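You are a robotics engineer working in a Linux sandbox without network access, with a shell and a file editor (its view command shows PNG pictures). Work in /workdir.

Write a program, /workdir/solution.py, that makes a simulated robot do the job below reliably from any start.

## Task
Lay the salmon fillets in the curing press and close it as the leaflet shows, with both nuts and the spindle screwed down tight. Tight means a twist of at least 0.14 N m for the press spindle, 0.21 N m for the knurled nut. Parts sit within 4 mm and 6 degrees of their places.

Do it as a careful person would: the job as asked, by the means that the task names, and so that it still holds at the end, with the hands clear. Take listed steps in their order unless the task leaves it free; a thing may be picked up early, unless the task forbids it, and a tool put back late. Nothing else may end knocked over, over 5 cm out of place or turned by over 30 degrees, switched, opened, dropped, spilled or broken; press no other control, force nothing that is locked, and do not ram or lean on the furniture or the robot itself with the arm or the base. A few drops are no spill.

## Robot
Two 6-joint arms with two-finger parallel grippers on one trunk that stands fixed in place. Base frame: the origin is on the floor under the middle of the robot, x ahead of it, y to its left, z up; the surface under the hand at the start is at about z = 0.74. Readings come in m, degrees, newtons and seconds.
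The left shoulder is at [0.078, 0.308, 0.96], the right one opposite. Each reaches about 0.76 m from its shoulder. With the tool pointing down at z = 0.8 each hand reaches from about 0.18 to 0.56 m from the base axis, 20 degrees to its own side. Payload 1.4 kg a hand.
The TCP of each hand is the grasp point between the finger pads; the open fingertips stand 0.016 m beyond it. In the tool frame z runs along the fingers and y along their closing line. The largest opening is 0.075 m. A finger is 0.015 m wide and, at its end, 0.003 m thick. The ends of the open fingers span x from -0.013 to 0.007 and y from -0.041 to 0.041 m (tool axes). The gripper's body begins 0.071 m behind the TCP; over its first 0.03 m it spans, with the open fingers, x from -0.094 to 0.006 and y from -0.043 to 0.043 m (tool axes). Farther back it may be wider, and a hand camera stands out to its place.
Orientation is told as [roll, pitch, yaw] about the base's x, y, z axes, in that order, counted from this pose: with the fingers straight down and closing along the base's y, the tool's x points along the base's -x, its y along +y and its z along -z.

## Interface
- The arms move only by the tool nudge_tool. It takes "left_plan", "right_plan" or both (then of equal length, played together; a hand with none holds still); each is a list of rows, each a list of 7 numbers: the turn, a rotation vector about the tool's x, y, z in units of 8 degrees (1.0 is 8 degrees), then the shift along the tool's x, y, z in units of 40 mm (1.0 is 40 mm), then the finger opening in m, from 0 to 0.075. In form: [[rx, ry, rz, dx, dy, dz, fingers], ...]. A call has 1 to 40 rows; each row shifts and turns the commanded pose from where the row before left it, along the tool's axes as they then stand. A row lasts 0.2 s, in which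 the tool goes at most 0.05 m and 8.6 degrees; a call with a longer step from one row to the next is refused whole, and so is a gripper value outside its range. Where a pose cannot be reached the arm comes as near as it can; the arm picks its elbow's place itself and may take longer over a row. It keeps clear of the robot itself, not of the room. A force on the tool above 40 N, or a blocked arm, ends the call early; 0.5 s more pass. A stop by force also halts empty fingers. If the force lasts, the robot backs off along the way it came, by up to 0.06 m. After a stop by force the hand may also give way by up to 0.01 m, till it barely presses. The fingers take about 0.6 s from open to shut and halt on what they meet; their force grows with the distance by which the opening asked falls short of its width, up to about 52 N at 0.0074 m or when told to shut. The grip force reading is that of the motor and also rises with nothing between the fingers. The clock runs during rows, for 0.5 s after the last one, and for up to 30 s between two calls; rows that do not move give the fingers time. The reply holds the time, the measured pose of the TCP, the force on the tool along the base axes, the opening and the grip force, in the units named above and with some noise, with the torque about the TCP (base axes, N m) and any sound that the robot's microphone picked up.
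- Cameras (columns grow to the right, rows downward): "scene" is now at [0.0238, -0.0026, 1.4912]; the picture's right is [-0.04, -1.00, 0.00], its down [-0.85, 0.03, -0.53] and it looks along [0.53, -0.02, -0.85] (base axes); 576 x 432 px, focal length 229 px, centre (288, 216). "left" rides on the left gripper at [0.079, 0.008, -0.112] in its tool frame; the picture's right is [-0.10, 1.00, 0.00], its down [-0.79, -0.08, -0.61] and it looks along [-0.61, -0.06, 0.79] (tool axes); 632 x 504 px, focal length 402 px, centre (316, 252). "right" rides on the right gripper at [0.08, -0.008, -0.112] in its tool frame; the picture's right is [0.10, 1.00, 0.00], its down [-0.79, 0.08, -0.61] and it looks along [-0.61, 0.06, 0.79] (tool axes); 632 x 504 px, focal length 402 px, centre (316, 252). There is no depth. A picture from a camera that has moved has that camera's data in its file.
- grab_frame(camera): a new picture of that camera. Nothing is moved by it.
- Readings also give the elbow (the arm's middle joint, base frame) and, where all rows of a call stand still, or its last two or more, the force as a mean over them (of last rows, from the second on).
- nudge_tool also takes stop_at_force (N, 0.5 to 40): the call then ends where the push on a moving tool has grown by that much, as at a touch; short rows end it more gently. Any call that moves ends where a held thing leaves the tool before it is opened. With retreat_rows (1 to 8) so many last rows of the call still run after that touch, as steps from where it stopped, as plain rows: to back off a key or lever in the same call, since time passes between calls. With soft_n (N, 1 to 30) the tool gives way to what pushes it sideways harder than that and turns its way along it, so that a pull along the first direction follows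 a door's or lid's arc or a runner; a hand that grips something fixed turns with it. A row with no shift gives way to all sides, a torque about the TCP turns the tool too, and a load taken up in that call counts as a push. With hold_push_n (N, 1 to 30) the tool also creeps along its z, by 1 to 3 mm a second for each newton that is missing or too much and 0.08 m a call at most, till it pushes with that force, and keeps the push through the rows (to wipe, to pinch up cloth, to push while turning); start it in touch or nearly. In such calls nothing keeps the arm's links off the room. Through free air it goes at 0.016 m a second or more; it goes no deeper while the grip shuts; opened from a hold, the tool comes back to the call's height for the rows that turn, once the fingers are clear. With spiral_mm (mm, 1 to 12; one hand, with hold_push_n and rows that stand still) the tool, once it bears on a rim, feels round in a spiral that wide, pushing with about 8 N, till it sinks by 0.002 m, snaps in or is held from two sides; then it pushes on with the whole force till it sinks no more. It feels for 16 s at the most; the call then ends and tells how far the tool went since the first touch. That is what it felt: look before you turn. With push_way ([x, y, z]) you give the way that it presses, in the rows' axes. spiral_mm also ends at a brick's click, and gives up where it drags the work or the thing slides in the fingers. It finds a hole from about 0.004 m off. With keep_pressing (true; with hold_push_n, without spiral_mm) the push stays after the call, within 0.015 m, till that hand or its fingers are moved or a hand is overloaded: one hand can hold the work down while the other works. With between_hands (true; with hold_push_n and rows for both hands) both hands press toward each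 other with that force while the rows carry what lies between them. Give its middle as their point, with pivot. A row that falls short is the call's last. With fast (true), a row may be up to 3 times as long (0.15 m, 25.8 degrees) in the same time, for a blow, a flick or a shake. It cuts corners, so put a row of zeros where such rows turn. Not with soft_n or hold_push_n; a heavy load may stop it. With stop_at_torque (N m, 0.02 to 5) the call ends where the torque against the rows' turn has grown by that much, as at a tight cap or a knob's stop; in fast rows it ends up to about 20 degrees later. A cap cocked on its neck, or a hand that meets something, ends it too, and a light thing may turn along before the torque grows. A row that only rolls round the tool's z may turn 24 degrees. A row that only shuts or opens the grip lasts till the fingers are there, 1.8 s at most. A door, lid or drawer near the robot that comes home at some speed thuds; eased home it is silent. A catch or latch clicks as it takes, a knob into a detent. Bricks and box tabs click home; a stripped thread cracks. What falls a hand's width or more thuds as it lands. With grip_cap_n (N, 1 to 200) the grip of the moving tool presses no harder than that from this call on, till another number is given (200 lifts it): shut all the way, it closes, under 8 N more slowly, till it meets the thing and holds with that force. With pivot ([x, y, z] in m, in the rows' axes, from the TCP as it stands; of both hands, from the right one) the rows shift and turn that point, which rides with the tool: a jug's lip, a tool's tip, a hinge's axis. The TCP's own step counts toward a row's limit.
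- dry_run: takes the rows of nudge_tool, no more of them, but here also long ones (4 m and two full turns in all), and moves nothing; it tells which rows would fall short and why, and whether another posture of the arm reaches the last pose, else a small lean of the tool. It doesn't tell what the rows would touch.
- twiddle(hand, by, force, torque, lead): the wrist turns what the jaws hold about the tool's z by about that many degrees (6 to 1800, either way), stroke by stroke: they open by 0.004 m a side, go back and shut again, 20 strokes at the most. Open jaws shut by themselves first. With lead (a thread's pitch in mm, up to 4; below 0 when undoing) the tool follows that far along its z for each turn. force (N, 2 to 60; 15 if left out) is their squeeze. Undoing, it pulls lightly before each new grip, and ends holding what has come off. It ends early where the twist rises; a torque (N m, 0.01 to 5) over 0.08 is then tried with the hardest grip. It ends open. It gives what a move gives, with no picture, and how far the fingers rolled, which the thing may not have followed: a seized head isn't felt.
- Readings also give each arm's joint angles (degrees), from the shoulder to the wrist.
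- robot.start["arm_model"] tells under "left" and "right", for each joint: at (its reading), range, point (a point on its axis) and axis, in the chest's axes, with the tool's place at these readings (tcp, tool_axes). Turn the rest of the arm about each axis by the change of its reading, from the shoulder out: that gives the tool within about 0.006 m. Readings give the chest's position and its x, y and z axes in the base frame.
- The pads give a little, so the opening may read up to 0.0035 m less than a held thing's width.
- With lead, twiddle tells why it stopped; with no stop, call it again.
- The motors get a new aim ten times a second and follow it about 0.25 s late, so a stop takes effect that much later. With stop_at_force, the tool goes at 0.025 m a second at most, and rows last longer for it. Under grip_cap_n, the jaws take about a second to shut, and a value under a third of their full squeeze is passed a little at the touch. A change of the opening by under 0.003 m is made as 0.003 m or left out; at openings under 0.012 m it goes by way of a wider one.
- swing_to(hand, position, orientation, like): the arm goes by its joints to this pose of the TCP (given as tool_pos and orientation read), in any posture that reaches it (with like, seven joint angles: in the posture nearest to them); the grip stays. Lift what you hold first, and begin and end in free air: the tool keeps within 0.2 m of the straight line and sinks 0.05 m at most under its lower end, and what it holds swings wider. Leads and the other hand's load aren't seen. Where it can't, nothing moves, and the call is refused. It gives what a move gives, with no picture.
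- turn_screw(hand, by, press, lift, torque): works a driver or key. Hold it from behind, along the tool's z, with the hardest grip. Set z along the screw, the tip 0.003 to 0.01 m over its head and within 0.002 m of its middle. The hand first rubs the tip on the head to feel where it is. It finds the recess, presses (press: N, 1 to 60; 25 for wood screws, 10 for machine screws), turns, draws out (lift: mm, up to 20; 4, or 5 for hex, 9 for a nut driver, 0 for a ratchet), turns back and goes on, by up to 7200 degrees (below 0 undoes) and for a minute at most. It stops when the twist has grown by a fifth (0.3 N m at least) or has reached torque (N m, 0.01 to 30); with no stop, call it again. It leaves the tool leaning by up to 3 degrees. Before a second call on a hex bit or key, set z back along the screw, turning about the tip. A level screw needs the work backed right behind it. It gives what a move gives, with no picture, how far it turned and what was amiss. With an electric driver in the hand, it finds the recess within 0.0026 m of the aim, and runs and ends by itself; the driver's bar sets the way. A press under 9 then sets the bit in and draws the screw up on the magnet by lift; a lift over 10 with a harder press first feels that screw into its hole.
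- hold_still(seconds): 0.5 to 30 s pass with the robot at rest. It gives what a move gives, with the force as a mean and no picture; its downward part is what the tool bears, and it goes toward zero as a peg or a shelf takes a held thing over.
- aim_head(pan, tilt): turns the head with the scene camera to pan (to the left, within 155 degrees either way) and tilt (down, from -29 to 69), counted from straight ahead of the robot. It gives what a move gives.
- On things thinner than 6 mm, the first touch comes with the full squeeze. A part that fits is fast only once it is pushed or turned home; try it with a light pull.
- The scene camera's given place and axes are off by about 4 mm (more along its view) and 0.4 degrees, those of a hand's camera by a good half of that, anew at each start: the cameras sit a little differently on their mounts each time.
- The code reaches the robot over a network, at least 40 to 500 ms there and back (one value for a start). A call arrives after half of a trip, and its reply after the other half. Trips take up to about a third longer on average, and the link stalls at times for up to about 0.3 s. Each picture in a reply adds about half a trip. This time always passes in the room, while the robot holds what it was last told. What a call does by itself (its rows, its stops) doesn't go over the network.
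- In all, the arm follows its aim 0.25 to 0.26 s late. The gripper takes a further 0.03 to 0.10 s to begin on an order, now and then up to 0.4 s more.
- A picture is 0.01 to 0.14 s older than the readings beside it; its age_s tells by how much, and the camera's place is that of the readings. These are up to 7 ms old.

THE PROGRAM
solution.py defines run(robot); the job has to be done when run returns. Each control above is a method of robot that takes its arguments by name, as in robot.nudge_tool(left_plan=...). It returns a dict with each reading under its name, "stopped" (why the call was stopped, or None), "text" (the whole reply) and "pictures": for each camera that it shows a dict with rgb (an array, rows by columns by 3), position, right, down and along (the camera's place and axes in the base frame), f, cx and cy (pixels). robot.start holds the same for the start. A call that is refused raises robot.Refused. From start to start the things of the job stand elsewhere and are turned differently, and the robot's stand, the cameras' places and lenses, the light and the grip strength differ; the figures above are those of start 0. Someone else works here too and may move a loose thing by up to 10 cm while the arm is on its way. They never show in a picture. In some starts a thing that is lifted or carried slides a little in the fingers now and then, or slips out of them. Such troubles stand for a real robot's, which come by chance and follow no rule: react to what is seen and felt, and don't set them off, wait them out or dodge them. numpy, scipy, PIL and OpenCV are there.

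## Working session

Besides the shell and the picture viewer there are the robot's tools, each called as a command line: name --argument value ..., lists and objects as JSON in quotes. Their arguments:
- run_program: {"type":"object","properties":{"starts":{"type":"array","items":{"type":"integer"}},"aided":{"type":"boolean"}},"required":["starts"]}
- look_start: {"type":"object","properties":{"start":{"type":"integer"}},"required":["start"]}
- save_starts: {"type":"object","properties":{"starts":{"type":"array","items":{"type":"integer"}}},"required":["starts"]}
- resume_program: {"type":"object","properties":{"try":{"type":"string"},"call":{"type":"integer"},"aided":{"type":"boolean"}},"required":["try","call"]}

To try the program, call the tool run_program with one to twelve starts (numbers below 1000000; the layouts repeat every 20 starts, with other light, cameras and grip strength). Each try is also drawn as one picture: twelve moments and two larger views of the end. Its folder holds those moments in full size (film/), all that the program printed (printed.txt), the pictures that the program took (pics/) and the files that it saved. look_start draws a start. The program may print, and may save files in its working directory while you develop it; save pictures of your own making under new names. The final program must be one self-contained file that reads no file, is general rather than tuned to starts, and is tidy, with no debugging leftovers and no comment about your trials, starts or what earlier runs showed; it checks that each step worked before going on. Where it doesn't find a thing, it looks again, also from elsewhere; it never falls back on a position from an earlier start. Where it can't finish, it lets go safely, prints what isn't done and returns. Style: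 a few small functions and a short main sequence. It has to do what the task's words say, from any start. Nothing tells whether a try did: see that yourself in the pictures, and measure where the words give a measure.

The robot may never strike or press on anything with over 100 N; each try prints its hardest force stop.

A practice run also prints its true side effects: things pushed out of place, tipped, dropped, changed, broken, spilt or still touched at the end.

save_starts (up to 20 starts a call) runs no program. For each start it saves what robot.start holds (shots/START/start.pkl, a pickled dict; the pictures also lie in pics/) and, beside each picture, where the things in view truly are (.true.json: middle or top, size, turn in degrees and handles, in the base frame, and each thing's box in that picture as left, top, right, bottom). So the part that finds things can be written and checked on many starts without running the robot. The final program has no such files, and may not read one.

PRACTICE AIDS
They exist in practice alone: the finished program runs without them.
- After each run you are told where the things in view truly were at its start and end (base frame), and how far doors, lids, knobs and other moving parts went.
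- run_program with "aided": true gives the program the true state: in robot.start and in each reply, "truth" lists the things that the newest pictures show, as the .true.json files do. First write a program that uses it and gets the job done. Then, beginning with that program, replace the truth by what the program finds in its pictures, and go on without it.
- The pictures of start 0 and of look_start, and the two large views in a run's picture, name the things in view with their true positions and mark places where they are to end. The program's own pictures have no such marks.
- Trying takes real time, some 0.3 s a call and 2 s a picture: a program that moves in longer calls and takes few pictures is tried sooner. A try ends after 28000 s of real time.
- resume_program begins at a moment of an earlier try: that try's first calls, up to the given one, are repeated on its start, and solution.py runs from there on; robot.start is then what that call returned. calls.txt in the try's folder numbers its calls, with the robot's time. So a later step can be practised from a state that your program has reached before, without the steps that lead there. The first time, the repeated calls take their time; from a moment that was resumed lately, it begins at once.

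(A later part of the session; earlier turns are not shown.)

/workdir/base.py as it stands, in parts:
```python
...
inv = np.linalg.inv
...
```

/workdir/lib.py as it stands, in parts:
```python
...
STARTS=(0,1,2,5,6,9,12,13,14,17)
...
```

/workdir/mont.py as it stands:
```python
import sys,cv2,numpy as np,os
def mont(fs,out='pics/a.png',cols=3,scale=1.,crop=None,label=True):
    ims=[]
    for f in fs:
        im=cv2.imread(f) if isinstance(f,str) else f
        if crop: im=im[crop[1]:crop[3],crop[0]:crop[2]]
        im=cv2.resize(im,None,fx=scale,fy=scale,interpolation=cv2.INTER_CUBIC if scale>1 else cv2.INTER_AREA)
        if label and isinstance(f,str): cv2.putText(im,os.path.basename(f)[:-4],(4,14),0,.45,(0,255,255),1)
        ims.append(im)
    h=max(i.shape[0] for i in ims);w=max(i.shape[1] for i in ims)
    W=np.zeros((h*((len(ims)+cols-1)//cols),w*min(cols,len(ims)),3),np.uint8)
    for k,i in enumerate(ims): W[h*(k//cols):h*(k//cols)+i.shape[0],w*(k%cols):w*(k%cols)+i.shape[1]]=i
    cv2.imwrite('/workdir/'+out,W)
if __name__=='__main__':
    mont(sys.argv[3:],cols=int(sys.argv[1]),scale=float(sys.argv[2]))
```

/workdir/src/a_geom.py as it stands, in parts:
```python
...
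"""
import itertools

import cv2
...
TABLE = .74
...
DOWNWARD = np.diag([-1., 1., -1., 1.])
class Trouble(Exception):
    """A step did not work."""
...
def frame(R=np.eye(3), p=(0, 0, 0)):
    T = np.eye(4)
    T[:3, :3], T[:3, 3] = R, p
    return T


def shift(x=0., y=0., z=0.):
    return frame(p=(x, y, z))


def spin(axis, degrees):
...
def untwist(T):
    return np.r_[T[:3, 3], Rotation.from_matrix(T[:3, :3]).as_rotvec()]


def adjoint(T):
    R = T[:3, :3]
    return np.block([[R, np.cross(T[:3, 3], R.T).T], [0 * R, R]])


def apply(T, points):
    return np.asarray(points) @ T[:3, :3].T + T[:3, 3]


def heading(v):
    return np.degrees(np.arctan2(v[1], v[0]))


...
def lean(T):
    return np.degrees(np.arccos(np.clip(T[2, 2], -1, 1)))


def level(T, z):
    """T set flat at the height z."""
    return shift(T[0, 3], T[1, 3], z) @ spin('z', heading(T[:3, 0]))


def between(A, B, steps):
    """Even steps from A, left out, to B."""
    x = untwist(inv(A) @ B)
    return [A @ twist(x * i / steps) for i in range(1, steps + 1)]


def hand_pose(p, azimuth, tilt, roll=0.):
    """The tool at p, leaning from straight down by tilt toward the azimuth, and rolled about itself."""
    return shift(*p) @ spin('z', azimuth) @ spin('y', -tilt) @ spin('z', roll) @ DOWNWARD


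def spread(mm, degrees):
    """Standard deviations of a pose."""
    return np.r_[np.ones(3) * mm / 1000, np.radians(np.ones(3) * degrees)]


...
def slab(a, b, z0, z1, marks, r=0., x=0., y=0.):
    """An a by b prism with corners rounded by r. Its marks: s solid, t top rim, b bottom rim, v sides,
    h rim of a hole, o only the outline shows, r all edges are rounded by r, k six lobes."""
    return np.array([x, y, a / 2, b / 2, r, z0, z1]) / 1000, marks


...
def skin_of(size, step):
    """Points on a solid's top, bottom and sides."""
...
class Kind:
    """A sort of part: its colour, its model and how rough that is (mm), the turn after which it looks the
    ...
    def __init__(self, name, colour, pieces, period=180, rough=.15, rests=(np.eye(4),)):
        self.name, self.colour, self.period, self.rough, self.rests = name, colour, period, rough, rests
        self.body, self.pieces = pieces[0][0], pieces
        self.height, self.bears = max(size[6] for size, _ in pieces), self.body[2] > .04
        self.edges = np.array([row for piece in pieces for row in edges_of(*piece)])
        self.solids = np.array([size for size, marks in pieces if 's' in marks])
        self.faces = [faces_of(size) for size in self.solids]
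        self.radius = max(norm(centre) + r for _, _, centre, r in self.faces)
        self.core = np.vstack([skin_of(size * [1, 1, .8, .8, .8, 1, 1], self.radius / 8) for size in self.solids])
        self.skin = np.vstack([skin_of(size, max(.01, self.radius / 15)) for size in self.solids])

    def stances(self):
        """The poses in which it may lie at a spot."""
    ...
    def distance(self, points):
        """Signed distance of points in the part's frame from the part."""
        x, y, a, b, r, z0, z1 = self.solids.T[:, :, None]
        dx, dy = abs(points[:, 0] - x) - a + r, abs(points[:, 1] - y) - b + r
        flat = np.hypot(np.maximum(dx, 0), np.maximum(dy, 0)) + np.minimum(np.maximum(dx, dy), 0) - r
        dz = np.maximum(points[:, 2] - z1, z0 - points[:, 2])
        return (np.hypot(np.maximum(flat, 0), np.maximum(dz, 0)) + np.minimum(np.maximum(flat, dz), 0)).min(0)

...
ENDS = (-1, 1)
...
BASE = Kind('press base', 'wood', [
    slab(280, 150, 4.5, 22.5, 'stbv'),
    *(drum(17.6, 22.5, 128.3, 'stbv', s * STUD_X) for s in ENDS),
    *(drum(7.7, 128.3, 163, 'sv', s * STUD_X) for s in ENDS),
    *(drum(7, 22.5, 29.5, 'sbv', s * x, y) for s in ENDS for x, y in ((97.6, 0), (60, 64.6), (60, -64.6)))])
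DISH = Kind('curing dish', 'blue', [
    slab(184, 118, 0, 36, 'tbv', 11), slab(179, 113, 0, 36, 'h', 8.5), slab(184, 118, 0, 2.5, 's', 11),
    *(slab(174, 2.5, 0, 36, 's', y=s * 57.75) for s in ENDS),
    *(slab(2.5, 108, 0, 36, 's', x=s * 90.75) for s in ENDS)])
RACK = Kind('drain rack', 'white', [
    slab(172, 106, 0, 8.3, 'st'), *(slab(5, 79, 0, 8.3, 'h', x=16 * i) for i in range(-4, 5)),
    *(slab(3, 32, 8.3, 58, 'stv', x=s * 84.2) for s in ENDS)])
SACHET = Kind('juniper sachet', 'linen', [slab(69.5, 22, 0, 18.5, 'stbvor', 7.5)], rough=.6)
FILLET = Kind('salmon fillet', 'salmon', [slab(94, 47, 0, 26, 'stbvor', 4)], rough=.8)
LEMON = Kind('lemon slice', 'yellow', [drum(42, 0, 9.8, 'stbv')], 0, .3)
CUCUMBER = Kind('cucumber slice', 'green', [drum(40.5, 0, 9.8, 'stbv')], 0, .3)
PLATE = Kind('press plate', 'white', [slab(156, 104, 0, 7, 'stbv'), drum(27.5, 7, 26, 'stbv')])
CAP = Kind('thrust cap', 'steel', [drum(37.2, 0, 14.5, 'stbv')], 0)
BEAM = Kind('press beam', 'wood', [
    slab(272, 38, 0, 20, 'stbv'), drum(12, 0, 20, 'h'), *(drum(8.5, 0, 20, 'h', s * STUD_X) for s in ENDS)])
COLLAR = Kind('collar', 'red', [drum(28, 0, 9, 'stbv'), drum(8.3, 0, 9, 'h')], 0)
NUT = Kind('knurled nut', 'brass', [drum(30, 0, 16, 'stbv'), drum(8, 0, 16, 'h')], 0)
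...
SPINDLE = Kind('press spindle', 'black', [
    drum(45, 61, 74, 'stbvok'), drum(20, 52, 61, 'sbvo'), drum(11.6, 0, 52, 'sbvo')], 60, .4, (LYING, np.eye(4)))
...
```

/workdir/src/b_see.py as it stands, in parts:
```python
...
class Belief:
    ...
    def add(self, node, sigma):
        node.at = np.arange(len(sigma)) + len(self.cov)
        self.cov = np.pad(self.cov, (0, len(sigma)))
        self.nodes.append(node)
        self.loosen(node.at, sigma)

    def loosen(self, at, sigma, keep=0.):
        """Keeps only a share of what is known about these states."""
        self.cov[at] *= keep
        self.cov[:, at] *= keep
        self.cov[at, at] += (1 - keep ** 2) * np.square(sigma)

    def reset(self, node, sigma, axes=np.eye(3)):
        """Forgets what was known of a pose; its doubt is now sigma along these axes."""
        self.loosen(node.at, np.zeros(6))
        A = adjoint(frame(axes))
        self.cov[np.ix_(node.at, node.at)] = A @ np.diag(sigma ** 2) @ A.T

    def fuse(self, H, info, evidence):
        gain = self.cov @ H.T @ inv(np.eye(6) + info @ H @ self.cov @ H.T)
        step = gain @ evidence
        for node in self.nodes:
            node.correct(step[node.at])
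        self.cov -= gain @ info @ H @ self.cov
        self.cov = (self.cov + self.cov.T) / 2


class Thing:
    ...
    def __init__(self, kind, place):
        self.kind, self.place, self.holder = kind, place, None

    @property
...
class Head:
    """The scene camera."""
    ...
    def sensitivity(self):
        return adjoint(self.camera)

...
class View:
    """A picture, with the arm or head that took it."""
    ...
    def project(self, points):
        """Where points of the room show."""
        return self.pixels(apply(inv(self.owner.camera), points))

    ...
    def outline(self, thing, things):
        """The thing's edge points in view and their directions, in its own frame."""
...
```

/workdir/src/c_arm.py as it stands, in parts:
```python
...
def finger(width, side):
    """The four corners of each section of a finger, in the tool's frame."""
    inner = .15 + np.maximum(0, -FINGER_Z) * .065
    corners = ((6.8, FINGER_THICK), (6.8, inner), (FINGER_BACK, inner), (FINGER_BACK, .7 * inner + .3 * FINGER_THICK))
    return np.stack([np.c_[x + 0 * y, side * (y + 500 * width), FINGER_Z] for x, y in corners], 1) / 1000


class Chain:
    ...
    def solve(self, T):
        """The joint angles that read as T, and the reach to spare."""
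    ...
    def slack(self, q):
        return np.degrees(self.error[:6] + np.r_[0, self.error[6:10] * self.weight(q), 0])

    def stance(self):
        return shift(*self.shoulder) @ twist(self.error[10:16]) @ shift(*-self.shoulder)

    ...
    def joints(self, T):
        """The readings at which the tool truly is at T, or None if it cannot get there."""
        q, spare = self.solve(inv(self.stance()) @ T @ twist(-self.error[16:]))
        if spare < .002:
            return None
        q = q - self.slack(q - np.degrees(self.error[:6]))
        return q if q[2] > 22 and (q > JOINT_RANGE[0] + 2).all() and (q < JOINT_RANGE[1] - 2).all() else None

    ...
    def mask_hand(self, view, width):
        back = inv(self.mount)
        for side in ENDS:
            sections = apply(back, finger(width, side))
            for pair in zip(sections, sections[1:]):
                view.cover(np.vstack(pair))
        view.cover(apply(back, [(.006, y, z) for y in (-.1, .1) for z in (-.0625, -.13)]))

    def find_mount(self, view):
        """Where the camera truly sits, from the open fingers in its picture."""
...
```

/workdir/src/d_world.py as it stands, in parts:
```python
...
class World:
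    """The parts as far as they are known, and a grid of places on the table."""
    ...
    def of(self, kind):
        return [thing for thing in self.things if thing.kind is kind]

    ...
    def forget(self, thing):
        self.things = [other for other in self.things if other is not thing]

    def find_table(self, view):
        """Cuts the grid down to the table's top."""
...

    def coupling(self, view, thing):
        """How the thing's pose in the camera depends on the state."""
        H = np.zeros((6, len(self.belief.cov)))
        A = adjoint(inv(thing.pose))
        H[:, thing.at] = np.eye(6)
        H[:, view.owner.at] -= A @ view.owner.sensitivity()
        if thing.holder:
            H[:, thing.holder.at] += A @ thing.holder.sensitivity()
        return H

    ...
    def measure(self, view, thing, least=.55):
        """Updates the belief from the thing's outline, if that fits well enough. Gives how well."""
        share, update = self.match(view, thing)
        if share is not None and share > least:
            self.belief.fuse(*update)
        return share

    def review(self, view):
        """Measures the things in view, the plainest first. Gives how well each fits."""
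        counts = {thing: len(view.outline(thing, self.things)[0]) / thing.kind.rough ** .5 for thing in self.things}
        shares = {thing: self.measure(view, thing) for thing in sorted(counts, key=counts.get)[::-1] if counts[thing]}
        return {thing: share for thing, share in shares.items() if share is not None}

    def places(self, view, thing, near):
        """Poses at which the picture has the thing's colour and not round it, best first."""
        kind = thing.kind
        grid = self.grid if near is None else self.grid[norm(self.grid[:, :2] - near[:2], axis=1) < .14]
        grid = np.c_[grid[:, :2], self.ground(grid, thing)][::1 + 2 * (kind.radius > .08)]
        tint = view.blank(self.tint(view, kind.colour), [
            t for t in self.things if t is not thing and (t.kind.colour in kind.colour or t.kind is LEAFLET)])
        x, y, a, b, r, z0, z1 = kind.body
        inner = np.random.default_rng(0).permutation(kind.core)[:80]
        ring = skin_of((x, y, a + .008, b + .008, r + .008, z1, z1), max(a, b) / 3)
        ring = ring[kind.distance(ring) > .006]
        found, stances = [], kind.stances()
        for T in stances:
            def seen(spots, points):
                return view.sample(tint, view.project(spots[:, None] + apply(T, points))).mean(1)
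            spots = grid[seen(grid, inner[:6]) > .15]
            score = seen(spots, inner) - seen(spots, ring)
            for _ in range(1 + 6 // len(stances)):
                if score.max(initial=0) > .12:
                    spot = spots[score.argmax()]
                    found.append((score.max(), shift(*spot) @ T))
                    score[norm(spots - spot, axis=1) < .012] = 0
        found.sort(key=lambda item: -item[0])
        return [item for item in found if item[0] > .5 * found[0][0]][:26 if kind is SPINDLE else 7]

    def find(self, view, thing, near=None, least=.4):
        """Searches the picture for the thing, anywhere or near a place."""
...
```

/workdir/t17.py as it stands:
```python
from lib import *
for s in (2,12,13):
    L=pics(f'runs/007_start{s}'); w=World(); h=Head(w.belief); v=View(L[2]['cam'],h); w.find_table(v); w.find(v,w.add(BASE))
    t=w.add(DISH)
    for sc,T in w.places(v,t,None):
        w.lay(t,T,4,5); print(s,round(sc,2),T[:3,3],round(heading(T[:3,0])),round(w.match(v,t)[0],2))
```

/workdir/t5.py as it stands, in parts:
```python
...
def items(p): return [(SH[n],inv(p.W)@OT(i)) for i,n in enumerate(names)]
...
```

```bash
cd /workdir && python3 - <<'E'
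import re
s=open('src/a_geom.py').read()
s=re.sub(r"        self.core = .*\n","",s)
open('src/a_geom.py','w').write(s)
s=open('src/d_world.py').read()
i=s.index("        inner = np.random"); j=s.index("        found, stances")
s=s[:i]+'''        z, gap = (z0 + z1) / 2, .005 + .4 * (z1 - z0)
        inner = np.random.default_rng(0).permutation(skin_of((x, y, .9 * a, .9 * b, .9 * r, z, z), a / 4))[:80]
        ring = skin_of((x, y, a + gap, b + gap, r + gap, z, z), a / 3)
        ring = np.unique(ring[kind.distance(ring) > .9 * gap], axis=0)
'''+s[j:]
open('src/d_world.py','w').write(s)
E
export OMP_NUM_THREADS=1 OPENBLAS_NUM_THREADS=1; python3 t11.py | cut -c1-260; python3 t17.py | head -9
```

```text
0 6 [0.576 1.044] MISS gauge [-1. -5.  1.] med 1.0 
    10 gauge [ 3. -2.  1.] med 1.1  BAD REFOUND REFOUND 8fill0.6
1 6 [0.572 1.04 ] MISS gauge [ 2. -5. -0.] med 1.1 
    10 gauge [ 0. -3. -4.] med 0.9  BAD REFOUND 6sach0.5
2 6 [0.596 1.048] MISS gauge [ 0. -9.  2.] med 1.1 sachet[2. 3. 0.]
    9 gauge [ 5. -5. -4.] med 0.9  BAD 0spin0.4 2nut0.6
5 7 [0.576 1.036] MISS gauge [ 6. -8.  5.] med 1.0 slice[ 2. -3. -2.] sachet[-3.  4.  0.]
    9 gauge [ 7. -3. -2.] med 1.3  BAD 8fill0.6
6 6 [0.568 1.028] MISS gauge [ -9. -11.   6.] med 1.3 
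    9 gauge [-6. -6. -1.] med 0.8  BAD
9 7 [0.572 1.044] MISS gauge [ 1. -4.  3.] med 1.1 slice[ 2. -3. -3.]
    9 gauge [ 1. -2.  2.] med 1.0  BAD
12 6 [0.58  1.044] MISS gauge [ 3. -6.  3.] med 2.0 slice[ 3.  0. -0.]
    9 gauge [ 1. -7.  1.] med 1.1  BAD
13 7 [0.576 1.04 ] MISS gauge [-6. -3. -9.] med 1.1 
    9 gauge [ -3.  -2. -11.] med 0.8  BAD 6nut0.5 8spin0.6
14 6 [0.588 1.048] MISS gauge [ 6. -6.  1.] med 1.5 nut[ 308. -162.   -0.] spindle[ 6. -9. -0.] sachet[4. 3. 0.]
    9 gauge [ 5. -3. -3.] med 1.2 nut[ 308. -163.    0.] spindle[-4.  1. -1.] BAD REFOUND REFOUND 2sach0.2 9spin0.5
17 6 [0.592 1.048] MISS gauge [-1. -6. 10.] med 1.6 slice[-2. -3. -1.] nut[ -22. -127.   -0.] sachet[3. 5. 0.]
    9 gauge [ 2. -0.  4.] med 1.2 nut[ -22. -127.    0.] BAD
2 0.85 [0.38  0.248 0.74 ] 89 0.79
2 0.85 [0.372 0.248 0.74 ] 94 0.82
2 0.85 [0.38  0.236 0.74 ] 84 0.81
2 0.83 [0.384 0.236 0.74 ] 98 0.84
2 0.8 [ 0.356 -0.4    0.74 ] 80 0.6
2 0.8 [0.38  0.236 0.74 ] 103 0.75
2 0.79 [ 0.352 -0.412  0.74 ] 75 0.53
12 0.96 [0.428 0.316 0.74 ] 80 0.89
12 0.95 [0.424 0.316 0.74 ] 75 0.87
```

```bash
cd /workdir && grep -h STOP runs/*/printed.txt | cut -c1-300 | sort | uniq -c | sort -rn | head -5
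cat > src/e_move.py <<'E'


# ---------------------------------------------------------------- moving the arms

class Arm(Chain):
    """An arm that goes to true poses. Its joints stick, so the aim leads each joint by its play."""
    PLAY = np.array([.04, .15, .1, .4, .35, .45])

    def __init__(self, robot, name, belief):
        super().__init__(name, belief)
        self.robot, self.opening, self.load = robot, OPEN, None
        self.read(robot.start)
        self.aim, self.way = self.q, np.zeros(6)

    def read(self, reply):
        R = Rotation.from_euler('xyz', reply[f'{self.name}_orientation'], degrees=True).as_matrix()
        self.q = self.solve(frame(R, reply[f'{self.name}_tool_pos']) @ DOWNWARD)[0]
        self.width = reply[f'{self.name}_width']

    def send(self, aims, **options):
        """Plays joint aims as rows. Gives the last reply."""
        before = self.q
        for first in range(0, len(aims), 40):
            poses = [self.links(q)[6] for q in (self.aim, *aims[first:first + 40])]
            rows = [[*np.degrees(x[3:]) / 8, *x[:3] / .04, self.opening]
                    for A, B in zip(poses, poses[1:]) for x in [untwist(inv(A) @ B)]]
            reply = self.robot.nudge_tool(**{f'{self.name}_plan': np.array(rows).tolist()}, **options)
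            self.read(reply)
            self.aim = self.q if reply['stopped'] else aims[first:first + 40][-1]
            if reply['stopped']:
                break
        keep = np.exp(-norm(self.q - before) / 40)
        self.error[16:] *= keep
        self.belief.loosen(self.at[16:], self.REST, keep)
        return reply

    def paced(self, path, steps, turn=7):
        """Joint aims from here along a path, a step (m, one for each leg) or a turn apart."""
        fine, cost = [self.q], [0]
        for goal, step in zip(path, np.broadcast_to(steps, len(path))):
            for q in np.linspace(fine[-1], goal, 2 + int(abs(goal - fine[-1]).max() / 3))[1:]:
                x = untwist(inv(self.links(fine[-1])[6]) @ self.links(q)[6])
                cost.append(cost[-1] + max(norm(x[:3]) / step, np.degrees(norm(x[3:])) / turn, 1e-6))
                fine.append(q)
        marks = np.linspace(0, cost[-1], int(cost[-1]) + 2)
        points = np.transpose([np.interp(marks, cost, column) for column in np.transpose(fine)])
        aims = []
        for change, q in zip(np.diff(points, axis=0), points[1:]):
            self.way = np.where(abs(change) > .02, np.sign(change), self.way)
            aims.append(q + self.PLAY * self.way)
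        return aims

    def follow(self, path, steps, free=True, rest=3):
        """Goes along a path of joint angles and comes to rest; where it is free, the aim is reckoned anew."""
        aims = self.paced(path, steps)
        reply = self.send(aims + aims[-1:] * rest)
        if reply['stopped'] and 'short' not in reply['stopped']:
            raise Trouble(f'the {self.name} arm was stopped: {reply["stopped"]}')
        if free and not reply['stopped']:
            self.aim = self.q + self.PLAY * self.way

    def line(self, goal):
        """The joint angles along a straight line to a pose."""
        x = untwist(inv(self.tool) @ goal)
        path = [self.joints(T) for T in between(self.tool, goal, 1 + int(max(norm(x[:3]) / .01, norm(x[3:]) / .1)))]
        if path[-1] is None:
            raise Trouble(f'the {self.name} arm cannot reach that far')
        return [q for q in path if q is not None]

    def glide(self, goal, step=.012, free=True):
        self.follow(self.line(goal), step, free)

    def trim(self, goal, point, within):
        """Brings a point of the hand to where it is with the tool at the goal. The three large joints stick
        least, so they do it alone unless the hand is turned too far."""
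        for _ in range(4):
            p = apply(self.tool, point)
            miss, turned = apply(goal, point) - p, np.degrees(norm(untwist(inv(self.tool) @ goal)[3:]))
            if norm(miss) < within and turned < 1:
                return
            axes = self.sensitivity()[:, :3]
            J = axes[:3] + np.cross(axes[3:].T, p).T
            change = np.degrees(solve(J.T @ J + 1e-4 * np.eye(3), J.T @ miss))
            self.follow(self.line(goal) if turned > 1 or abs(change).max() > 1.5 else [self.q + np.r_[change, 0, 0, 0]], .01)

    def jaws(self, opening, **options):
        self.opening = float(min(opening, OPEN))
        return self.send([self.aim] * 2, **options)

    def view(self):
        view = View(self.robot.grab_frame(camera=self.name)['pictures'][self.name], self)
        self.mask_hand(view, self.width)
        return view
E
cat > src/f_plan.py <<'E'


# ---------------------------------------------------------------- clearance, grips and routes

@functools.cache
def hand_spheres(opening):
    """Spheres on the gripper, in the tool's frame: rows of x, y, z, radius and the clearance wanted."""
    points = []
    for side in ENDS:
        sections = finger(opening, side)
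        for z in np.r_[0:2:.5, 2:9.01:.5]:
            a, b, c, d = sections[int(min(z, 8))] * (1 - z + int(min(z, 8))) + sections[int(min(z, 8)) + 1] * (z - int(min(z, 8)))
            count = 2 + int((a - d)[0] / .009)
            points += [*np.linspace(a, d, count), *np.linspace(b, c, count)]
    points += [*(skin_of(slab(100, 86, -90, -71, '', x=-44)[0], .013))]
    spheres = np.vstack([np.c_[points, np.zeros(len(points))],
                         np.linspace([-.044, 0, -.115, .03], [-.044, 0, -.166, .03], 4),
                         np.linspace([-.015, 0, -.115, .008], [.07, 0, -.112, .008], 8),
                         [[.08, y, -.112, .017] for y in (-.008, .008)]])
    return np.c_[spheres, .002 + .045 * np.minimum(norm(spheres[:, :3] - [0, 0, .016], axis=1), .2)]


def arm_spheres(arm, q, opening, load):
    """The same for the whole arm and its load, in the room."""
    links = arm.stance() @ arm.links(q + arm.slack(q))
    hand = hand_spheres(round(opening, 3))
    limbs = np.vstack([apply(links[4], [[.03, 0, 0], [.06, 0, 0]]), apply(links[3], [[0, 0, 0], [0, 0, -.04]]),
                       apply(links[2], np.linspace([.06, 0, .06], [.22, 0, .06], 6))])
    parts = [np.c_[apply(links[6], hand[:, :3]), hand[:, 3:]], np.c_[limbs, np.tile([.036, .01], (len(limbs), 1))]]
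    if load:
        skin = apply(links[6] @ load.place, load.kind.skin)
        parts.append(np.c_[skin, np.tile([0, .004], (len(skin), 1))])
    return np.vstack(parts)


class Space:
    """The obstacles: the table and the parts, one of which may be put elsewhere or left out."""

    def __init__(self, world, moved=None, to=None):
        poses = {thing: to if thing is moved else thing.pose for thing in world.things if thing is moved or not thing.holder}
        self.bodies = [(thing.kind, T[:3, 3], inv(T)) for thing, T in poses.items() if T is not None]

    def gaps(self, spheres):
        """The distance to each near obstacle, as a share of what is wanted."""
        points, radii, wanted = spheres[:, :3], spheres[:, 3], spheres[:, 4]
        low, high = points.min(0), points.max(0)
        gaps = [((points[:, 2] - TABLE - radii) / wanted).min()]
        for kind, centre, back in self.bodies:
            if norm(centre - np.clip(centre, low, high)) < kind.radius + .06:
                local = apply(back, points)
                k = (abs(local - kind.box[0]) - kind.box[1]).max(1) < radii + 3 * wanted
                if k.any():
                    gaps.append(((kind.distance(local[k]) - radii[k]) / wanted[k]).min())
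        return np.array(gaps)

    def crowding(self, arm, q, opening):
        gaps = self.gaps(arm_spheres(arm, q, opening, None))
        return (np.maximum(0, 2.5 - gaps) ** 3).sum() / 4 if gaps.min() > .4 else np.inf


def strain(q):
    """The cost of a posture near the arm's limits."""
    if q is None:
        return np.inf
    return (max(0, 50 - q[2]) / 25) ** 2 + (q[5] / 120) ** 2 * .3 + (q[5] / 120) ** 8 + ((q[4] - 90) / 80) ** 4 + (q[3] / 90) ** 8


def best_pose(space, arm, poses, openings, limit=np.inf):
    """The cheapest of these tool poses that has room and can be reached from above: cost, index, opening."""
    best = limit, None, None
    for cost, i, q in sorted((strain(q), i, q) for i, q in enumerate(map(arm.joints, poses))):
        if cost >= best[0]:
            break
        if arm.joints(shift(z=HOVER) @ poses[i]) is not None:
            best = min([best] + [(cost + space.crowding(arm, q, opening), i, opening) for opening in openings], key=lambda b: b[0])
    return best


def sites(width, low, high, spots=((0, 0),), turns=(0,), cost=0):
    """Where a part is gripped (mm): at spots, across a width, with the fingertips down to low and the pads
    touching up to high. At turn 0 the fingers close along the part's y."""
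    return [(cost + (x / 60) ** 2 * (len(spots) > 1), turn, np.array([x, y, width, low, high]) / 1000)
            for x, y in spots for turn in turns]


HOVER = .035
PAD = np.array([(x, 0, z) for z in range(-4, 17, 2) for x in np.linspace(np.interp(-z, -FINGER_Z, FINGER_BACK), 6.8, 5)]) / 1000
TILTS = (-30, -15, 0, 10, 20, 30, 38, 45, 50, 54, 58)
SITES = {
    DISH: sites(2.5, 12, 36, [(x, 57.75) for x in (-30, 0, 30)], (0, 180)) + sites(2.5, 12, 36, [(90.75, 0)], (90, 270), 1),
    RACK: sites(3, 32, 58, [(84.2, 0)], (90, 270)) + sites(32, 32, 58, [(84.2, 0)], (0, 180), 1),
    SACHET: sites(22, 3, 16, [(x, 0) for x in (-12, 0, 12)]),
    FILLET: sites(48, 4, 24, [(x, 0) for x in (-20, -10, 0, 10, 20)]) + sites(48, 12, 24, [(x, 0) for x in (-10, 0, 10)], cost=.5),
    LEMON: sites(42, 2, 10), CUCUMBER: sites(41, 2, 10), CAP: sites(37, 2, 14),
    PLATE: sites(27.5, 10, 26, turns=range(0, 180, 15)),
    BEAM: sites(38, 2, 20, [(x, 0) for x in (-90, -60, -30, 0, 30, 60, 90)]),
    COLLAR: sites(28, 1.5, 9), NUT: sites(30, 3, 16), SPINDLE: sites(44, 60, 75, turns=(0, 15, 30, 45))}
LYING_SITES = sites(44, 14, 34, [(5, 0)], (0, 180))


def grip_at(size, turn, tilt, skew):
    """The tool's pose in the part's frame, tilted about the closing line, which may be askew to the level."""
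    x, y, width, low, high = size
    R = spin('z', turn) @ spin('x', skew) @ spin('y', -tilt) @ DOWNWARD
    pad = apply(R, PAD)
    z = low - pad[:, 2].min() + abs(np.sin(np.radians(skew))) * (width / 2 + .004)
    middle = pad[pad[:, 2] < pad[:, 2].min() + high - low].mean(0)
    return shift(x - middle[0], y - middle[1], z) @ R


def grips(thing, rough):
    """Ways to hold the thing, cheapest first: cost, the tool's pose in the thing's frame, width.
    Rough grips may be askew."""
    kind, pose = thing.kind, thing.pose
    lying = lean(pose) > 45
    base = inv(pose) @ shift(*apply(pose, [0, 0, .0625])[:2], TABLE) @ spin('z', heading(pose[:3, 2])) if lying else np.eye(4)
    slants = [(0, 0)] + [(a, b) for a in (0, -20, 20, -35, 35) for b in (0, -10, 10, -18, 18)][1:] * (rough and kind.period > 0)
    found = [(cost + (tilt / 45) ** 2 + (tilt < 0) + (swing / 20) ** 2 + (skew / 10) ** 2,
              base @ grip_at(size, turn + swing, tilt, skew), size[2] / np.cos(np.radians(swing)))
             for cost, turn, size in (LYING_SITES if lying else SITES[kind]) for tilt in TILTS for swing, skew in slants]
    return sorted(found, key=lambda grip: grip[0])


def turns_of(kind):
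    return [spin('z', turn) for turn in range(0, 360, kind.period or 15)]


Plan = collections.namedtuple('Plan', 'cost arm grip width opening goal')


def choose(world, arms, thing, goals, rough=False, limit=30):
    """The best way to take the thing and bring it to one of the goals, or None."""
    here, best = Space(world), None
    turns = [np.eye(4)] if lean(thing.pose) > 45 else turns_of(thing.kind)
    for cost, G, width in grips(thing, rough):
        for arm in arms:
            if cost >= limit:
                return best
            openings = [min(width + gap, OPEN) for gap in (.007, .013, .022)]
            pick, k, opening = best_pose(here, arm, [thing.pose @ turn @ G for turn in turns], openings, limit - cost)
            if k is not None:
                put, goal = best_goal(world, arm, thing, turns[k] @ G, width, goals, limit - cost - pick)
                if goal is not None:
                    best = Plan(cost + pick + put, arm, turns[k] @ G, width, opening, goal)
                    limit = best.cost
    return best


def best_goal(world, arm, thing, grip, width, goals, limit=np.inf):
    """The cheapest of the goals, in any of the thing's like turns, for this grip: cost and goal."""
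    best = None
    for goal in goals:
        options = [goal] if lean(goal) > 45 else [goal @ turn for turn in turns_of(thing.kind)]
        cost, k, _ = best_pose(Space(world, thing), arm, [T @ grip for T in options], [width + .006], limit)
        if k is not None:
            limit, best = cost, options[k]
    return limit, best


def climb(arm, T, z):
    """Joint angles on the way from T up to the height z, drawing back as far as the reach asks."""
    path, back = [], 0
    for rise in np.linspace(0, z - T[2, 3], 2 + int((z - T[2, 3]) / .02))[1:] if z > T[2, 3] else []:
        while (q := arm.joints(shift(-back, 0, rise) @ T)) is None or q[2] < 26:
            back += .005
            if back > .2:
                return None
        path.append(q)
    return path


def route(world, arm, goal):
    """The lowest clear way to a pose, up, across and down: joint angles, and a step for each leg."""
    space, end, best = Space(world), arm.joints(goal), (-np.inf, None)
    if end is None:
        raise Trouble(f'the {arm.name} arm cannot reach that far')

    def room(path):
        return min((space.gaps(arm_spheres(arm, q, max(arm.width, arm.opening), arm.load)).min() for q in path), default=9)
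    for z in TABLE + np.array([0, .09, .13, .17, .21, .25, .29, .33]):
        up, down = climb(arm, arm.tool, z), climb(arm, goal, z)
        if up is not None and down is not None:
            a, b = ([arm.q] + up)[-1], ([end] + down)[-1]
            worth = min(room(np.linspace(a, b, 3 + int(abs(b - a).max() / 2.5))), 4 * room(up + down), 3)
            if worth > best[0]:
                best = worth, ([*up, b, *down[-2::-1], end], [.02] * len(up) + [.04] + [.02] * max(1, len(down)))
            if worth == 3:
                break
    if best[0] < 1:
        raise Trouble(f'the {arm.name} arm has no clear way')
    return best[1]
E
python3 - <<'E'
s=open('/workdir/src/a_geom.py').read()
s=s.replace("import itertools\n","import collections\nimport functools\nimport itertools\n")
s=s.replace("""for size in self.solids])

    def stances""","""for size in self.solids])
        self.box = (self.skin.max(0) + self.skin.min(0)) / 2, np.ptp(self.skin, axis=0) / 2

    def stances""")
open('/workdir/src/a_geom.py','w').write(s)
E
cat > t18.py <<'E'
from lib import *
R=pickle.load(open('surv.pkl','rb'))
def seats(w):
    B=w.of(BASE)[0].pose; B=level(B,B[2,3])
    if B[1,0]>0: B=B@spin('z',180)
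    at=lambda x,y,z,t=0: B@shift(x/1000,y/1000,z/1000)@spin('z',t)
    return [(DISH,at(0,0,22.5)),(RACK,at(0,0,25)),(SACHET,at(0,0,33.3,90)),(FILLET,at(-46,0,33.3,90)),(FILLET,at(46,0,33.3,90)),
      (CUCUMBER,at(-46,23,59.3)),(LEMON,at(46,23,59.3)),(LEMON,at(-46,-23,59.3)),(CUCUMBER,at(46,-23,59.3)),(PLATE,at(0,0,69)),(CAP,at(0,0,85)),(BEAM,at(0,0,128.3)),
      (COLLAR,at(-118,0,148.3)),(COLLAR,at(118,0,148.3)),(NUT,at(-118,0,162)),(NUT,at(118,0,162)),(SPINDLE,at(0,0,146))]
def desc(p,t):
    G=p.grip; tilt=np.degrees(np.arctan2(-G[2,0],-G[2,2])); c=apply(G,[0,0,.01])
    return f"{p.arm.name[0]}{p.cost:.1f}/t{tilt:.0f}"+(f"x{c[0]*1000:.0f}" if t.kind.radius>.04 else '')+(f"w{p.width*1000:.0f}" if t.kind is RACK else '')+(f"s{np.degrees(np.arcsin(G[2,1])):.0f}" if abs(G[2,1])>.01 else '')
if __name__=='__main__':
  for s in [int(a) for a in sys.argv[1:]] or STARTS:
    w,V,C,T=R[s]; arms=[C['left'],C['right']]; done=[]; out=[]; t0=time.time()
    for k,goal in seats(w):
        t=[t for t in w.of(k) if t not in done]
        if not t: continue
        t=t[0]; done.append(t); p=choose(w,arms,t,[goal])
        if p is None and k.period:
            p=choose(w,arms,t,[goal],True)
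        out.append(k.name.split()[-1][:4]+':'+(desc(p,t) if p else 'NONE')); t.place=goal
    print(s,round(time.time()-t0),*out,flush=True)
E
export OMP_NUM_THREADS=1 OPENBLAS_NUM_THREADS=1; python3 t11.py >/dev/null; (python3 t18.py 0 1 2 5 6 > o1.txt 2>&1 &  python3 t18.py 9 12 13 14 17 > o2.txt 2>&1; wait); cat o1.txt o2.txt
```

```text
0 8 dish:l0.3/t-0x3 rack:l2.5/t30x84w32 sach:l1.9/t10x0 fill:r3.2/t38x19 fill:r3.5/t38x9 slic:r4.3/t30 slic:r3.9/t20 slic:r4.2/t30 slic:NONE plat:r1.2/t20x0 cap:r2.2/t20 beam:NONE coll:l4.6/t20 coll:l4.9/t30 nut:l1.1/t10 nut:r1.2/t20 spin:NONE
1 9 dish:l0.2/t-0x-3 rack:l2.3/t30x84w32 sach:l1.6/t10x0 fill:r3.4/t38x-19 fill:r3.3/t38x19 slic:r4.1/t30 slic:l2.2/t20 slic:r3.9/t20 slic:r3.6/t10 plat:r1.2/t20x0 cap:r2.1/t20 beam:NONE coll:l3.9/t10 coll:l4.3/t30 nut:l0.9/t10 nut:r1.2/t10 spin:r2.9/t-23x0s19
2 8 dish:l0.5/t20x1 rack:l5.7/t50x-86w32 sach:r2.0/t10x-0 fill:r3.4/t20x-10 fill:r3.4/t45x-9 slic:r3.9/t20 slic:r3.2/t10 slic:r3.9/t10 slic:r3.8/t10 plat:r1.1/t10x-1 cap:r2.5/t30 beam:r6.6/t30x-89 coll:l3.9/t20 coll:l5.6/t45 nut:l1.2/t20 nut:r1.2/t10 spin:r0.4/t20x-0
5 7 dish:l0.2/t-0x-3 rack:l2.4/t30x84w32 sach:l1.9/t-0x1 fill:l3.4/t38x-9 fill:l3.3/t38x-9 slic:r6.1/t45 slic:l3.3/t30 slic:r5.2/t38 slic:r2.5/t30 plat:r1.9/t38x1 cap:NONE beam:l5.6/t30x29 coll:l4.9/t30 coll:l4.6/t20 nut:l2.8/t45 nut:l1.4/t20 spin:r0.8/t74x2
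6 7 dish:l0.3/t-0x-3 rack:l3.2/t38x85w32 sach:l2.2/t20x-0 fill:l3.0/t38x19 fill:r3.3/t45x-9 slic:r4.8/t45 slic:r4.2/t38 slic:r2.7/t38 slic:r5.0/t45 plat:r1.6/t38x1 cap:r2.6/t38 beam:NONE coll:l4.6/t20 coll:l5.2/t38 nut:l1.2/t20 nut:r1.5/t30 spin:NONE
9 6 dish:l0.2/t-0x-3 rack:l2.4/t30x84w32 sach:l1.7/t10x0 fill:r3.6/t38x-9 fill:r3.4/t45x-9 slic:r4.2/t30 slic:r3.6/t20 slic:r4.2/t30 slic:r3.2/t10 plat:r1.2/t20x0 cap:r2.6/t30 beam:NONE coll:l4.2/t10 coll:l4.5/t20 nut:l1.0/t10 nut:r1.2/t20 spin:NONE
12 7 dish:l0.2/t-0x-3 rack:l2.5/t30x84w32 sach:l1.7/t10x12 fill:l3.3/t38x9 fill:r3.3/t45x-9 slic:NONE slic:r4.7/t38 slic:l3.8/t38 slic:r5.3/t45 plat:r1.6/t30x1 cap:r2.8/t30 beam:NONE coll:l4.5/t30 coll:l4.8/t38 nut:l1.1/t20 nut:r1.5/t30 spin:r0.4/t95x1
13 10 dish:l0.2/t-0x-3 rack:l2.4/t30x84w32 sach:r1.8/t20x0 fill:r3.0/t38x-19 fill:r3.3/t45x-9 slic:r3.9/t30 slic:r3.6/t20 slic:r3.1/t30 slic:r3.2/t10 plat:r1.0/t20x0 cap:r2.0/t20 beam:l7.7/t-30x25s-10 coll:l4.8/t20 coll:l5.4/t30 nut:l1.1/t10 nut:r1.1/t20 spin:NONE
14 7 dish:l0.2/t-0x3 rack:l2.4/t30x-84w32 sach:r1.6/t10x0 fill:r3.2/t20x-10 fill:r3.2/t38x-9 slic:r4.1/t20 slic:r3.3/t10 slic:r1.9/t10 slic:r3.2/t-0 plat:r0.9/t10x-0 cap:r1.8/t10 beam:NONE coll:l4.2/t10 coll:NONE nut:l1.1/t10 nut:r1.7/t38 spin:r6.1/t-23x-4s36
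17 7 dish:l0.3/t10x-2 rack:l4.5/t45x-85w32 sach:l1.6/t20x12 fill:r3.4/t38x-9 fill:r3.3/t38x-9 slic:r3.1/t30 slic:r2.3/t10 slic:r4.0/t20 slic:r4.0/t-0 plat:r1.2/t20x0 cap:NONE beam:NONE coll:l3.9/t20 coll:l5.1/t45 nut:l1.1/t20 nut:r1.2/t10 spin:NONE
```

```bash
cd /workdir && cat > src/g_cell.py <<'E'


# ---------------------------------------------------------------- looking

STOCK = (BASE, LEAFLET, DISH, BOARD, PLATE, RACK, BEAM, BLOCK, FILLET, FILLET, LEMON, LEMON, CUCUMBER, CUCUMBER,
         COLLAR, COLLAR, NUT, NUT, SPINDLE, SACHET, CAP)


def viewpoint(arm, target, distance, tilt, roll=0., above=18.):
    """The pose from which the hand camera sees the target so many degrees above its picture's middle."""
    T = hand_pose((0, 0, 0), heading(np.subtract(target, arm.shoulder)), tilt, roll)
    angle = np.radians(38 - above)
    return shift(*np.subtract(target, apply(T, arm.mount[:3, 3] + distance * np.array([-np.sin(angle), 0, np.cos(angle)])))) @ T


class Cell:
    """The robot and what it knows."""

    def __init__(self, robot):
        self.robot, self.world = robot, World()
        self.head = Head(self.world.belief)
        self.arms = [Arm(robot, name, self.world.belief) for name in ('left', 'right')]
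        self.stock = [self.world.add(kind) for kind in STOCK]
        self.base, self.out = self.stock[0], None

    def park(self):
        if self.out:
            arm = self.out
            arm.follow(*route(self.world, arm, arm.home), rest=0, free=False)
            self.out = None

    def go(self, arm, goal):
        """Brings one arm to a pose, with the other out of the way."""
        if self.out is not arm:
            self.park()
        self.out = arm
        arm.follow(*route(self.world, arm, goal))

    def search(self, view):
        for thing in self.stock:
            if thing not in self.world.things:
                self.world.find(view, thing)

    def overview(self):
        self.park()
        return View(self.robot.grab_frame(camera='scene')['pictures']['scene'], self.head)

    def look(self, arm):
        """Takes a picture with the hand and brings the belief up to date. Gives how well each thing fits."""
        view = self.last = arm.view()
        shares = self.world.review(view)
        for thing, share in shares.items():
            if share < .6 and thing.loose and self.world.find(view, thing, thing.pose[:3, 3], max(share + .15, .55)):
                shares[thing] = 1
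        return shares

    def survey(self):
        """Finds all parts from above, then learns each arm's errors from views of the press."""
        for arm in self.arms:
            for turn in (0, -25, 25):
                arm.follow([arm.joints(hand_pose((.55, .3 * arm.side, 1.1), turn, 60))], .04)
                if arm.find_mount(View(self.robot.grab_frame(camera=arm.name)['pictures'][arm.name], arm)) > .7:
                    break
            arm.follow([arm.joints(arm.home)], .04)
        self.robot.aim_head(pan=0, tilt=54)
        view = self.overview()
        self.world.find_table(view)
        self.search(view)
        if self.base not in self.world.things:
            raise Trouble('the press base was not found')
        middle = apply(self.base.pose, [0, 0, .03])
        for arm in self.arms:
            self.go(arm, viewpoint(arm, middle, .4, 15))
            doubt = self.world.belief.cov.copy()
            self.world.measure(arm.view(), self.base, .3)
            self.world.belief.cov = doubt
            self.look(arm)
            for target in ((middle, .36, 22, 60), (middle, .36, 22, -60), ((.44, .32 * arm.side, .75), .4, 6, 0, 14),
                           ((.68, .25 * arm.side, .75), .44, 20)):
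                self.go(arm, viewpoint(arm, *target))
                self.look(arm)
E
cat > src/h_skill.py <<'E'


# ---------------------------------------------------------------- taking and putting

SQUEEZE = {FILLET: 5, LEMON: 4, CUCUMBER: 4, SACHET: 5}
FINGERTIPS = np.array([0, 0, .01])


def confirm(cell, arm, thing):
    """Looks whether the thing still lies where it was."""
    before = thing.pose
    share = cell.look(arm).get(thing)
    if share is not None and share < .45:
        cell.world.forget(thing)
        raise Trouble(f'the {thing.kind.name} is not where it was')
    if thing.kind.distance(apply(inv(before) @ thing.pose, thing.kind.skin)).max() > .008:
        raise Trouble(f'the {thing.kind.name} has moved')


def take(cell, thing, plan):
    arm, grip = plan.arm, plan.grip
    arm.opening = plan.opening
    cell.go(arm, shift(z=HOVER) @ thing.pose @ grip)
    confirm(cell, arm, thing)
    arm.trim(shift(z=HOVER) @ thing.pose @ grip, FINGERTIPS, .002)
    arm.glide(thing.pose @ grip)
    confirm(cell, arm, thing)
    arm.trim(thing.pose @ grip, FINGERTIPS, .0008)
    lifted = shift(z=HOVER) @ arm.tool
    arm.jaws(0, grip_cap_n=SQUEEZE.get(thing.kind, 200))
    cell.world.attach(thing, arm)
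    arm.glide(lifted)
    check_hold(cell, arm)


def check_hold(cell, arm):
    thing = arm.load
    cell.world.belief.widen(thing, spread(.5, 1))
    share = cell.look(arm).get(thing)
    if share is not None and share < .4:
        raise Trouble(f'the {thing.kind.name} is not in the hand')


def bring(cell, arm, support, seat, heights):
    """Brings the load over its seat on the support, looking again at each height."""
    thing = arm.load

    def goal(z):
        return shift(z=z) @ support.pose @ seat @ inv(thing.place)
    cell.go(arm, goal(HOVER))
    check_hold(cell, arm)
    for z in heights:
        arm.glide(goal(z))
        check_hold(cell, arm)
        arm.trim(goal(z), thing.place[:3, 3], .0006)
    return goal


def release(cell, arm):
    thing = arm.load
    cell.world.detach(thing)
    arm.jaws(arm.width + .008)
    arm.glide(shift(z=HOVER) @ arm.tool)
    return cell.look(arm).get(thing)


def put(cell, arm, support, seat, heights=(.012,)):
    goal = bring(cell, arm, support, seat, heights)
    arm.glide(goal(-.002), .005, free=False)
    check_hold(cell, arm)
    release(cell, arm)
E
python3 - <<'E'
s=open('/workdir/src/d_world.py').read()
s=s.replace('''    def coupling(self''','''    def attach(self, thing, arm):
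        """The thing is now between the fingers."""
        thing.place, thing.holder, arm.load = inv(arm.tool) @ thing.pose, arm, thing
        self.belief.reset(thing, spread((1.5, 2, 1.5), (2, 4, 3)), thing.place[:3, :3].T)

    def detach(self, thing):
        thing.place, thing.holder.load, thing.holder = thing.pose, None, None
        self.belief.reset(thing, spread((2, 2, 1.5), 2), thing.place[:3, :3].T)

    def coupling(self''')
open('/workdir/src/d_world.py','w').write(s)
s=open('/workdir/src/b_see.py').read()
s=s.replace('''    def fuse(self, H''','''    def widen(self, node, sigma):
        self.cov[node.at, node.at] += sigma ** 2

    def fuse(self, H''')
s=s.replace('''        self.kind, self.place, self.holder = kind, place, None
''','''        self.kind, self.place, self.holder, self.placed = kind, place, None, kind is BASE

    @property
    def loose(self):
        return not self.holder and not self.placed
''')
open('/workdir/src/b_see.py','w').write(s)
s=open('/workdir/src/e_move.py').read()
s=s.replace("        self.read(robot.start)\n","        self.home = hand_pose((.22, .48 * self.side, 1.03), 48 * self.side, 10)\n        self.read(robot.start)\n")
open('/workdir/src/e_move.py','w').write(s)
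E
cat > dev.py <<'E'


# ======================= DEV HARNESS (not part of the final program)
import copyreg, pickle, os, time, traceback, glob, sys, types
np.set_printoptions(precision=1, suppress=True, linewidth=200)
KINDS = {k.name: k for k in list(globals().values()) if isinstance(k, Kind)}
class _Save(pickle.Pickler):
    def persistent_id(s, o):
        if isinstance(o, Kind): return ('kind', o.name)
        if isinstance(o, Spy): return ('robot', 0)
        if isinstance(o, View): return ('none', 0)
        if isinstance(o, type) and globals().get(o.__name__) is o and o.__module__ == Kind.__module__: return ('class', o.__name__)
class _Load(pickle.Unpickler):
    def persistent_load(s, p): return {'kind': lambda n: KINDS[n], 'robot': lambda n: SPY, 'none': lambda n: None, 'class': lambda n: globals()[n]}[p[0]](p[1])
SPY = None
def log(*a):
    with open('log.txt', 'a') as f: print(f'[{SPY.calls:3d} {SPY.time:6.1f}]', *a, file=f)
class Spy:
    def __init__(s, r): s.r, s.calls, s.time, s.start, s.Refused, s.truth, s.reply, s.n = r, 0, r.start.get('time', 0), r.start, r.Refused, None, r.start, 0
    def __getattr__(s, name):
        def call(**kw):
            s.calls += 1
            r = getattr(s.r, name)(**kw); s.time = r.get('time', s.time); s.truth = r.get('truth') if name == 'grab_frame' else s.truth
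            if name != 'grab_frame': s.reply = r
            with open('calls_full.txt', 'a') as f: print(s.calls, name, {k: (len(v) if k.endswith('plan') else v) for k, v in kw.items()}, '\n   ', r['text'].replace('\n', ' | ')[:1500], file=f)
            extra = [l for l in r['text'].split('\n') if not l.startswith(('time', 'left_', 'right_', 'chest', 'head', 'left joints', 'right joints'))] if name != 'grab_frame' else []
            if extra: log('   !', name, ' | '.join(extra)[:300])
            return r
        return call
def short(t): return t.kind.name.replace('press ', '').replace(' slice', '').split()[-1][:6]
def verr(cell, t):
    """error against the truth, relative to the base, mm"""
    T = SPY.truth or []; out = ''
    for x in T:
        if x['name'] == 'press base': cell.tbase = x
    if not hasattr(cell, 'tbase'): return ''
    b = cell.tbase; B = shift(b['centre'][0], b['centre'][1], TABLE) @ spin('z', b['yaw']); E = cell.base.pose
    if (B[:3, 0] @ E[:3, 0]) < 0: B = B @ spin('z', 180)
    c = apply(B @ inv(E) @ t.pose, [0, 0, t.kind.height / 2]); d = [(c - x['centre'], x) for x in T if x['name'] == t.kind.name]
    if not d: return ''
    e, x = min(d, key=lambda a: norm(a[0]))
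    return f"err{(e * 1000).round(0)} tilt {lean(t.pose):.0f}/{x['tilt']}"
FOCUS = [None]
_look = Cell.look
def look(cell, arm):
    t0 = time.process_time(); r = _look(cell, arm); v = cell.last; SPY.n += 1
    im = cv2.resize(v.rgb[..., ::-1], None, fx=2, fy=2, interpolation=cv2.INTER_CUBIC)
    for t in cell.world.things:
        for u in v.project(apply(t.pose, v.outline(t, cell.world.things)[0])):
            cv2.circle(im, tuple(int(a) for a in np.round(u * 2 + .5)), 1, (0, 255, 0) if r.get(t, 0) > .55 else (0, 0, 255), -1)
    cv2.imwrite(f'd{SPY.calls:04d}.jpg', im)
    f = arm.load or FOCUS[0]
    log('look', arm.name[0], f'{time.process_time() - t0:.1f}s', f'w{arm.width * 1000:.1f}', *([short(f), f'{r.get(f, -1):.2f}', verr(cell, f)] if f else []),
        *(['inhand', f.place[:3, 3] * 1000] if f and f.holder else []), '| low:', *[f'{short(t)}{s:.1f}' for t, s in r.items() if s < .55])
    return r
Cell.look = look
_trim = Arm.trim
def trim(arm, goal, point, within):
    c = SPY.calls; a = (apply(goal, point) - apply(arm.tool, point)) * 1000; _trim(arm, goal, point, within)
    log('trim', a, '->', (apply(goal, point) - apply(arm.tool, point)) * 1000, f'{np.degrees(norm(untwist(inv(arm.tool) @ goal)[3:])):.1f}deg', SPY.calls - c, 'calls')
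Arm.trim = trim
_take = take
def take(cell, thing, plan):
    FOCUS[0] = thing; G = plan.grip
    log('TAKE', short(thing), thing.pose[:3, 3] * 1000, plan.arm.name, f'cost {plan.cost:.1f} tilt {np.degrees(np.arctan2(-G[2, 0], -G[2, 2])):.0f} skew {np.degrees(np.arcsin(G[2, 1])):.0f} open {plan.opening * 1000:.0f} at', apply(G, FINGERTIPS) * 1000)
    return _take(cell, thing, plan)
def snap(cell, tag):
    SPY.hold_still(seconds=.5)
    with open(f'snap_{SPY.time:.1f}.pkl', 'wb') as f: _Save(f).dump((cell, SPY.calls))
    log('SNAP', tag)
def restore():
    """the cell of the snapshot taken at the time at which this try begins"""
    s = os.getcwd().split('_start')[-1]
    files = sorted(glob.glob(f'/workdir/runs/*_start{s}/snap_*.pkl'), key=lambda f: (abs(float(f.split('snap_')[1][:-4]) - SPY.time) // .3, -os.path.getmtime(f)))
    with open(files[0], 'rb') as f: cell, SPY.calls = _Load(f).load()
    log('RESTORED', files[0]); return cell
def run(robot):
    global SPY
    SPY = Spy(robot)
    try: experiment(SPY)
    except Exception: log(traceback.format_exc()); print(traceback.format_exc()[-600:])
    log('END cpu', round(time.process_time()))
E
cat > build.sh <<'E'
#!/bin/bash
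# build.sh [experiment.py]: dev build; with "final" the plain program
cd /workdir
if [ "$1" = final ]; then cat src/*.py > solution.py; else (echo "import os; os.environ['OMP_NUM_THREADS']=os.environ['OPENBLAS_NUM_THREADS']='1'"; cat src/*.py dev.py $1) > solution.py; fi
python3 -c "import ast;ast.parse(open('solution.py').read())" && wc -l solution.py
E
chmod +x build.sh
cat > x1.py <<'E'
def at(x,y,z,t=0): return shift(x/1000,y/1000,z/1000)@spin('z',t)
SEATS=[(DISH,at(0,0,22.5)),(RACK,at(0,0,25)),(SACHET,at(0,0,33.3,90)),(FILLET,at(-46,0,33.3,90)),(FILLET,at(46,0,33.3,90)),
      (CUCUMBER,at(-46,23,59.3)),(LEMON,at(46,23,59.3)),(LEMON,at(-46,-23,59.3)),(CUCUMBER,at(46,-23,59.3)),(PLATE,at(0,0,69)),(CAP,at(0,0,85))]
def experiment(robot):
    cell=Cell(robot); cell.survey(); w=cell.world
    if cell.base.pose[1,0]>0:
        cell.base.place=cell.base.place@spin('z',180); A=np.eye(len(w.belief.cov)); A[np.ix_(cell.base.at,cell.base.at)]=adjoint(spin('z',180)); w.belief.cov=A@w.belief.cov@A.T
    snap(cell,'survey')
    for k,seat in SEATS:
        t=[t for t in w.of(k) if t.loose][0]
        p=choose(w,cell.arms,t,[cell.base.pose@seat])
        if p is None: log('no plan',k.name); return
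        seat=inv(cell.base.pose)@p.goal
        take(cell,t,p); put(cell,p.arm,cell.base,seat); t.placed=True
        log('PLACED',short(t),untwist(inv(cell.base.pose@seat)@t.pose)*[1e3,1e3,1e3,57,57,57]); snap(cell,k.name)
E
./build.sh x1.py
```

```text
1285 solution.py
```

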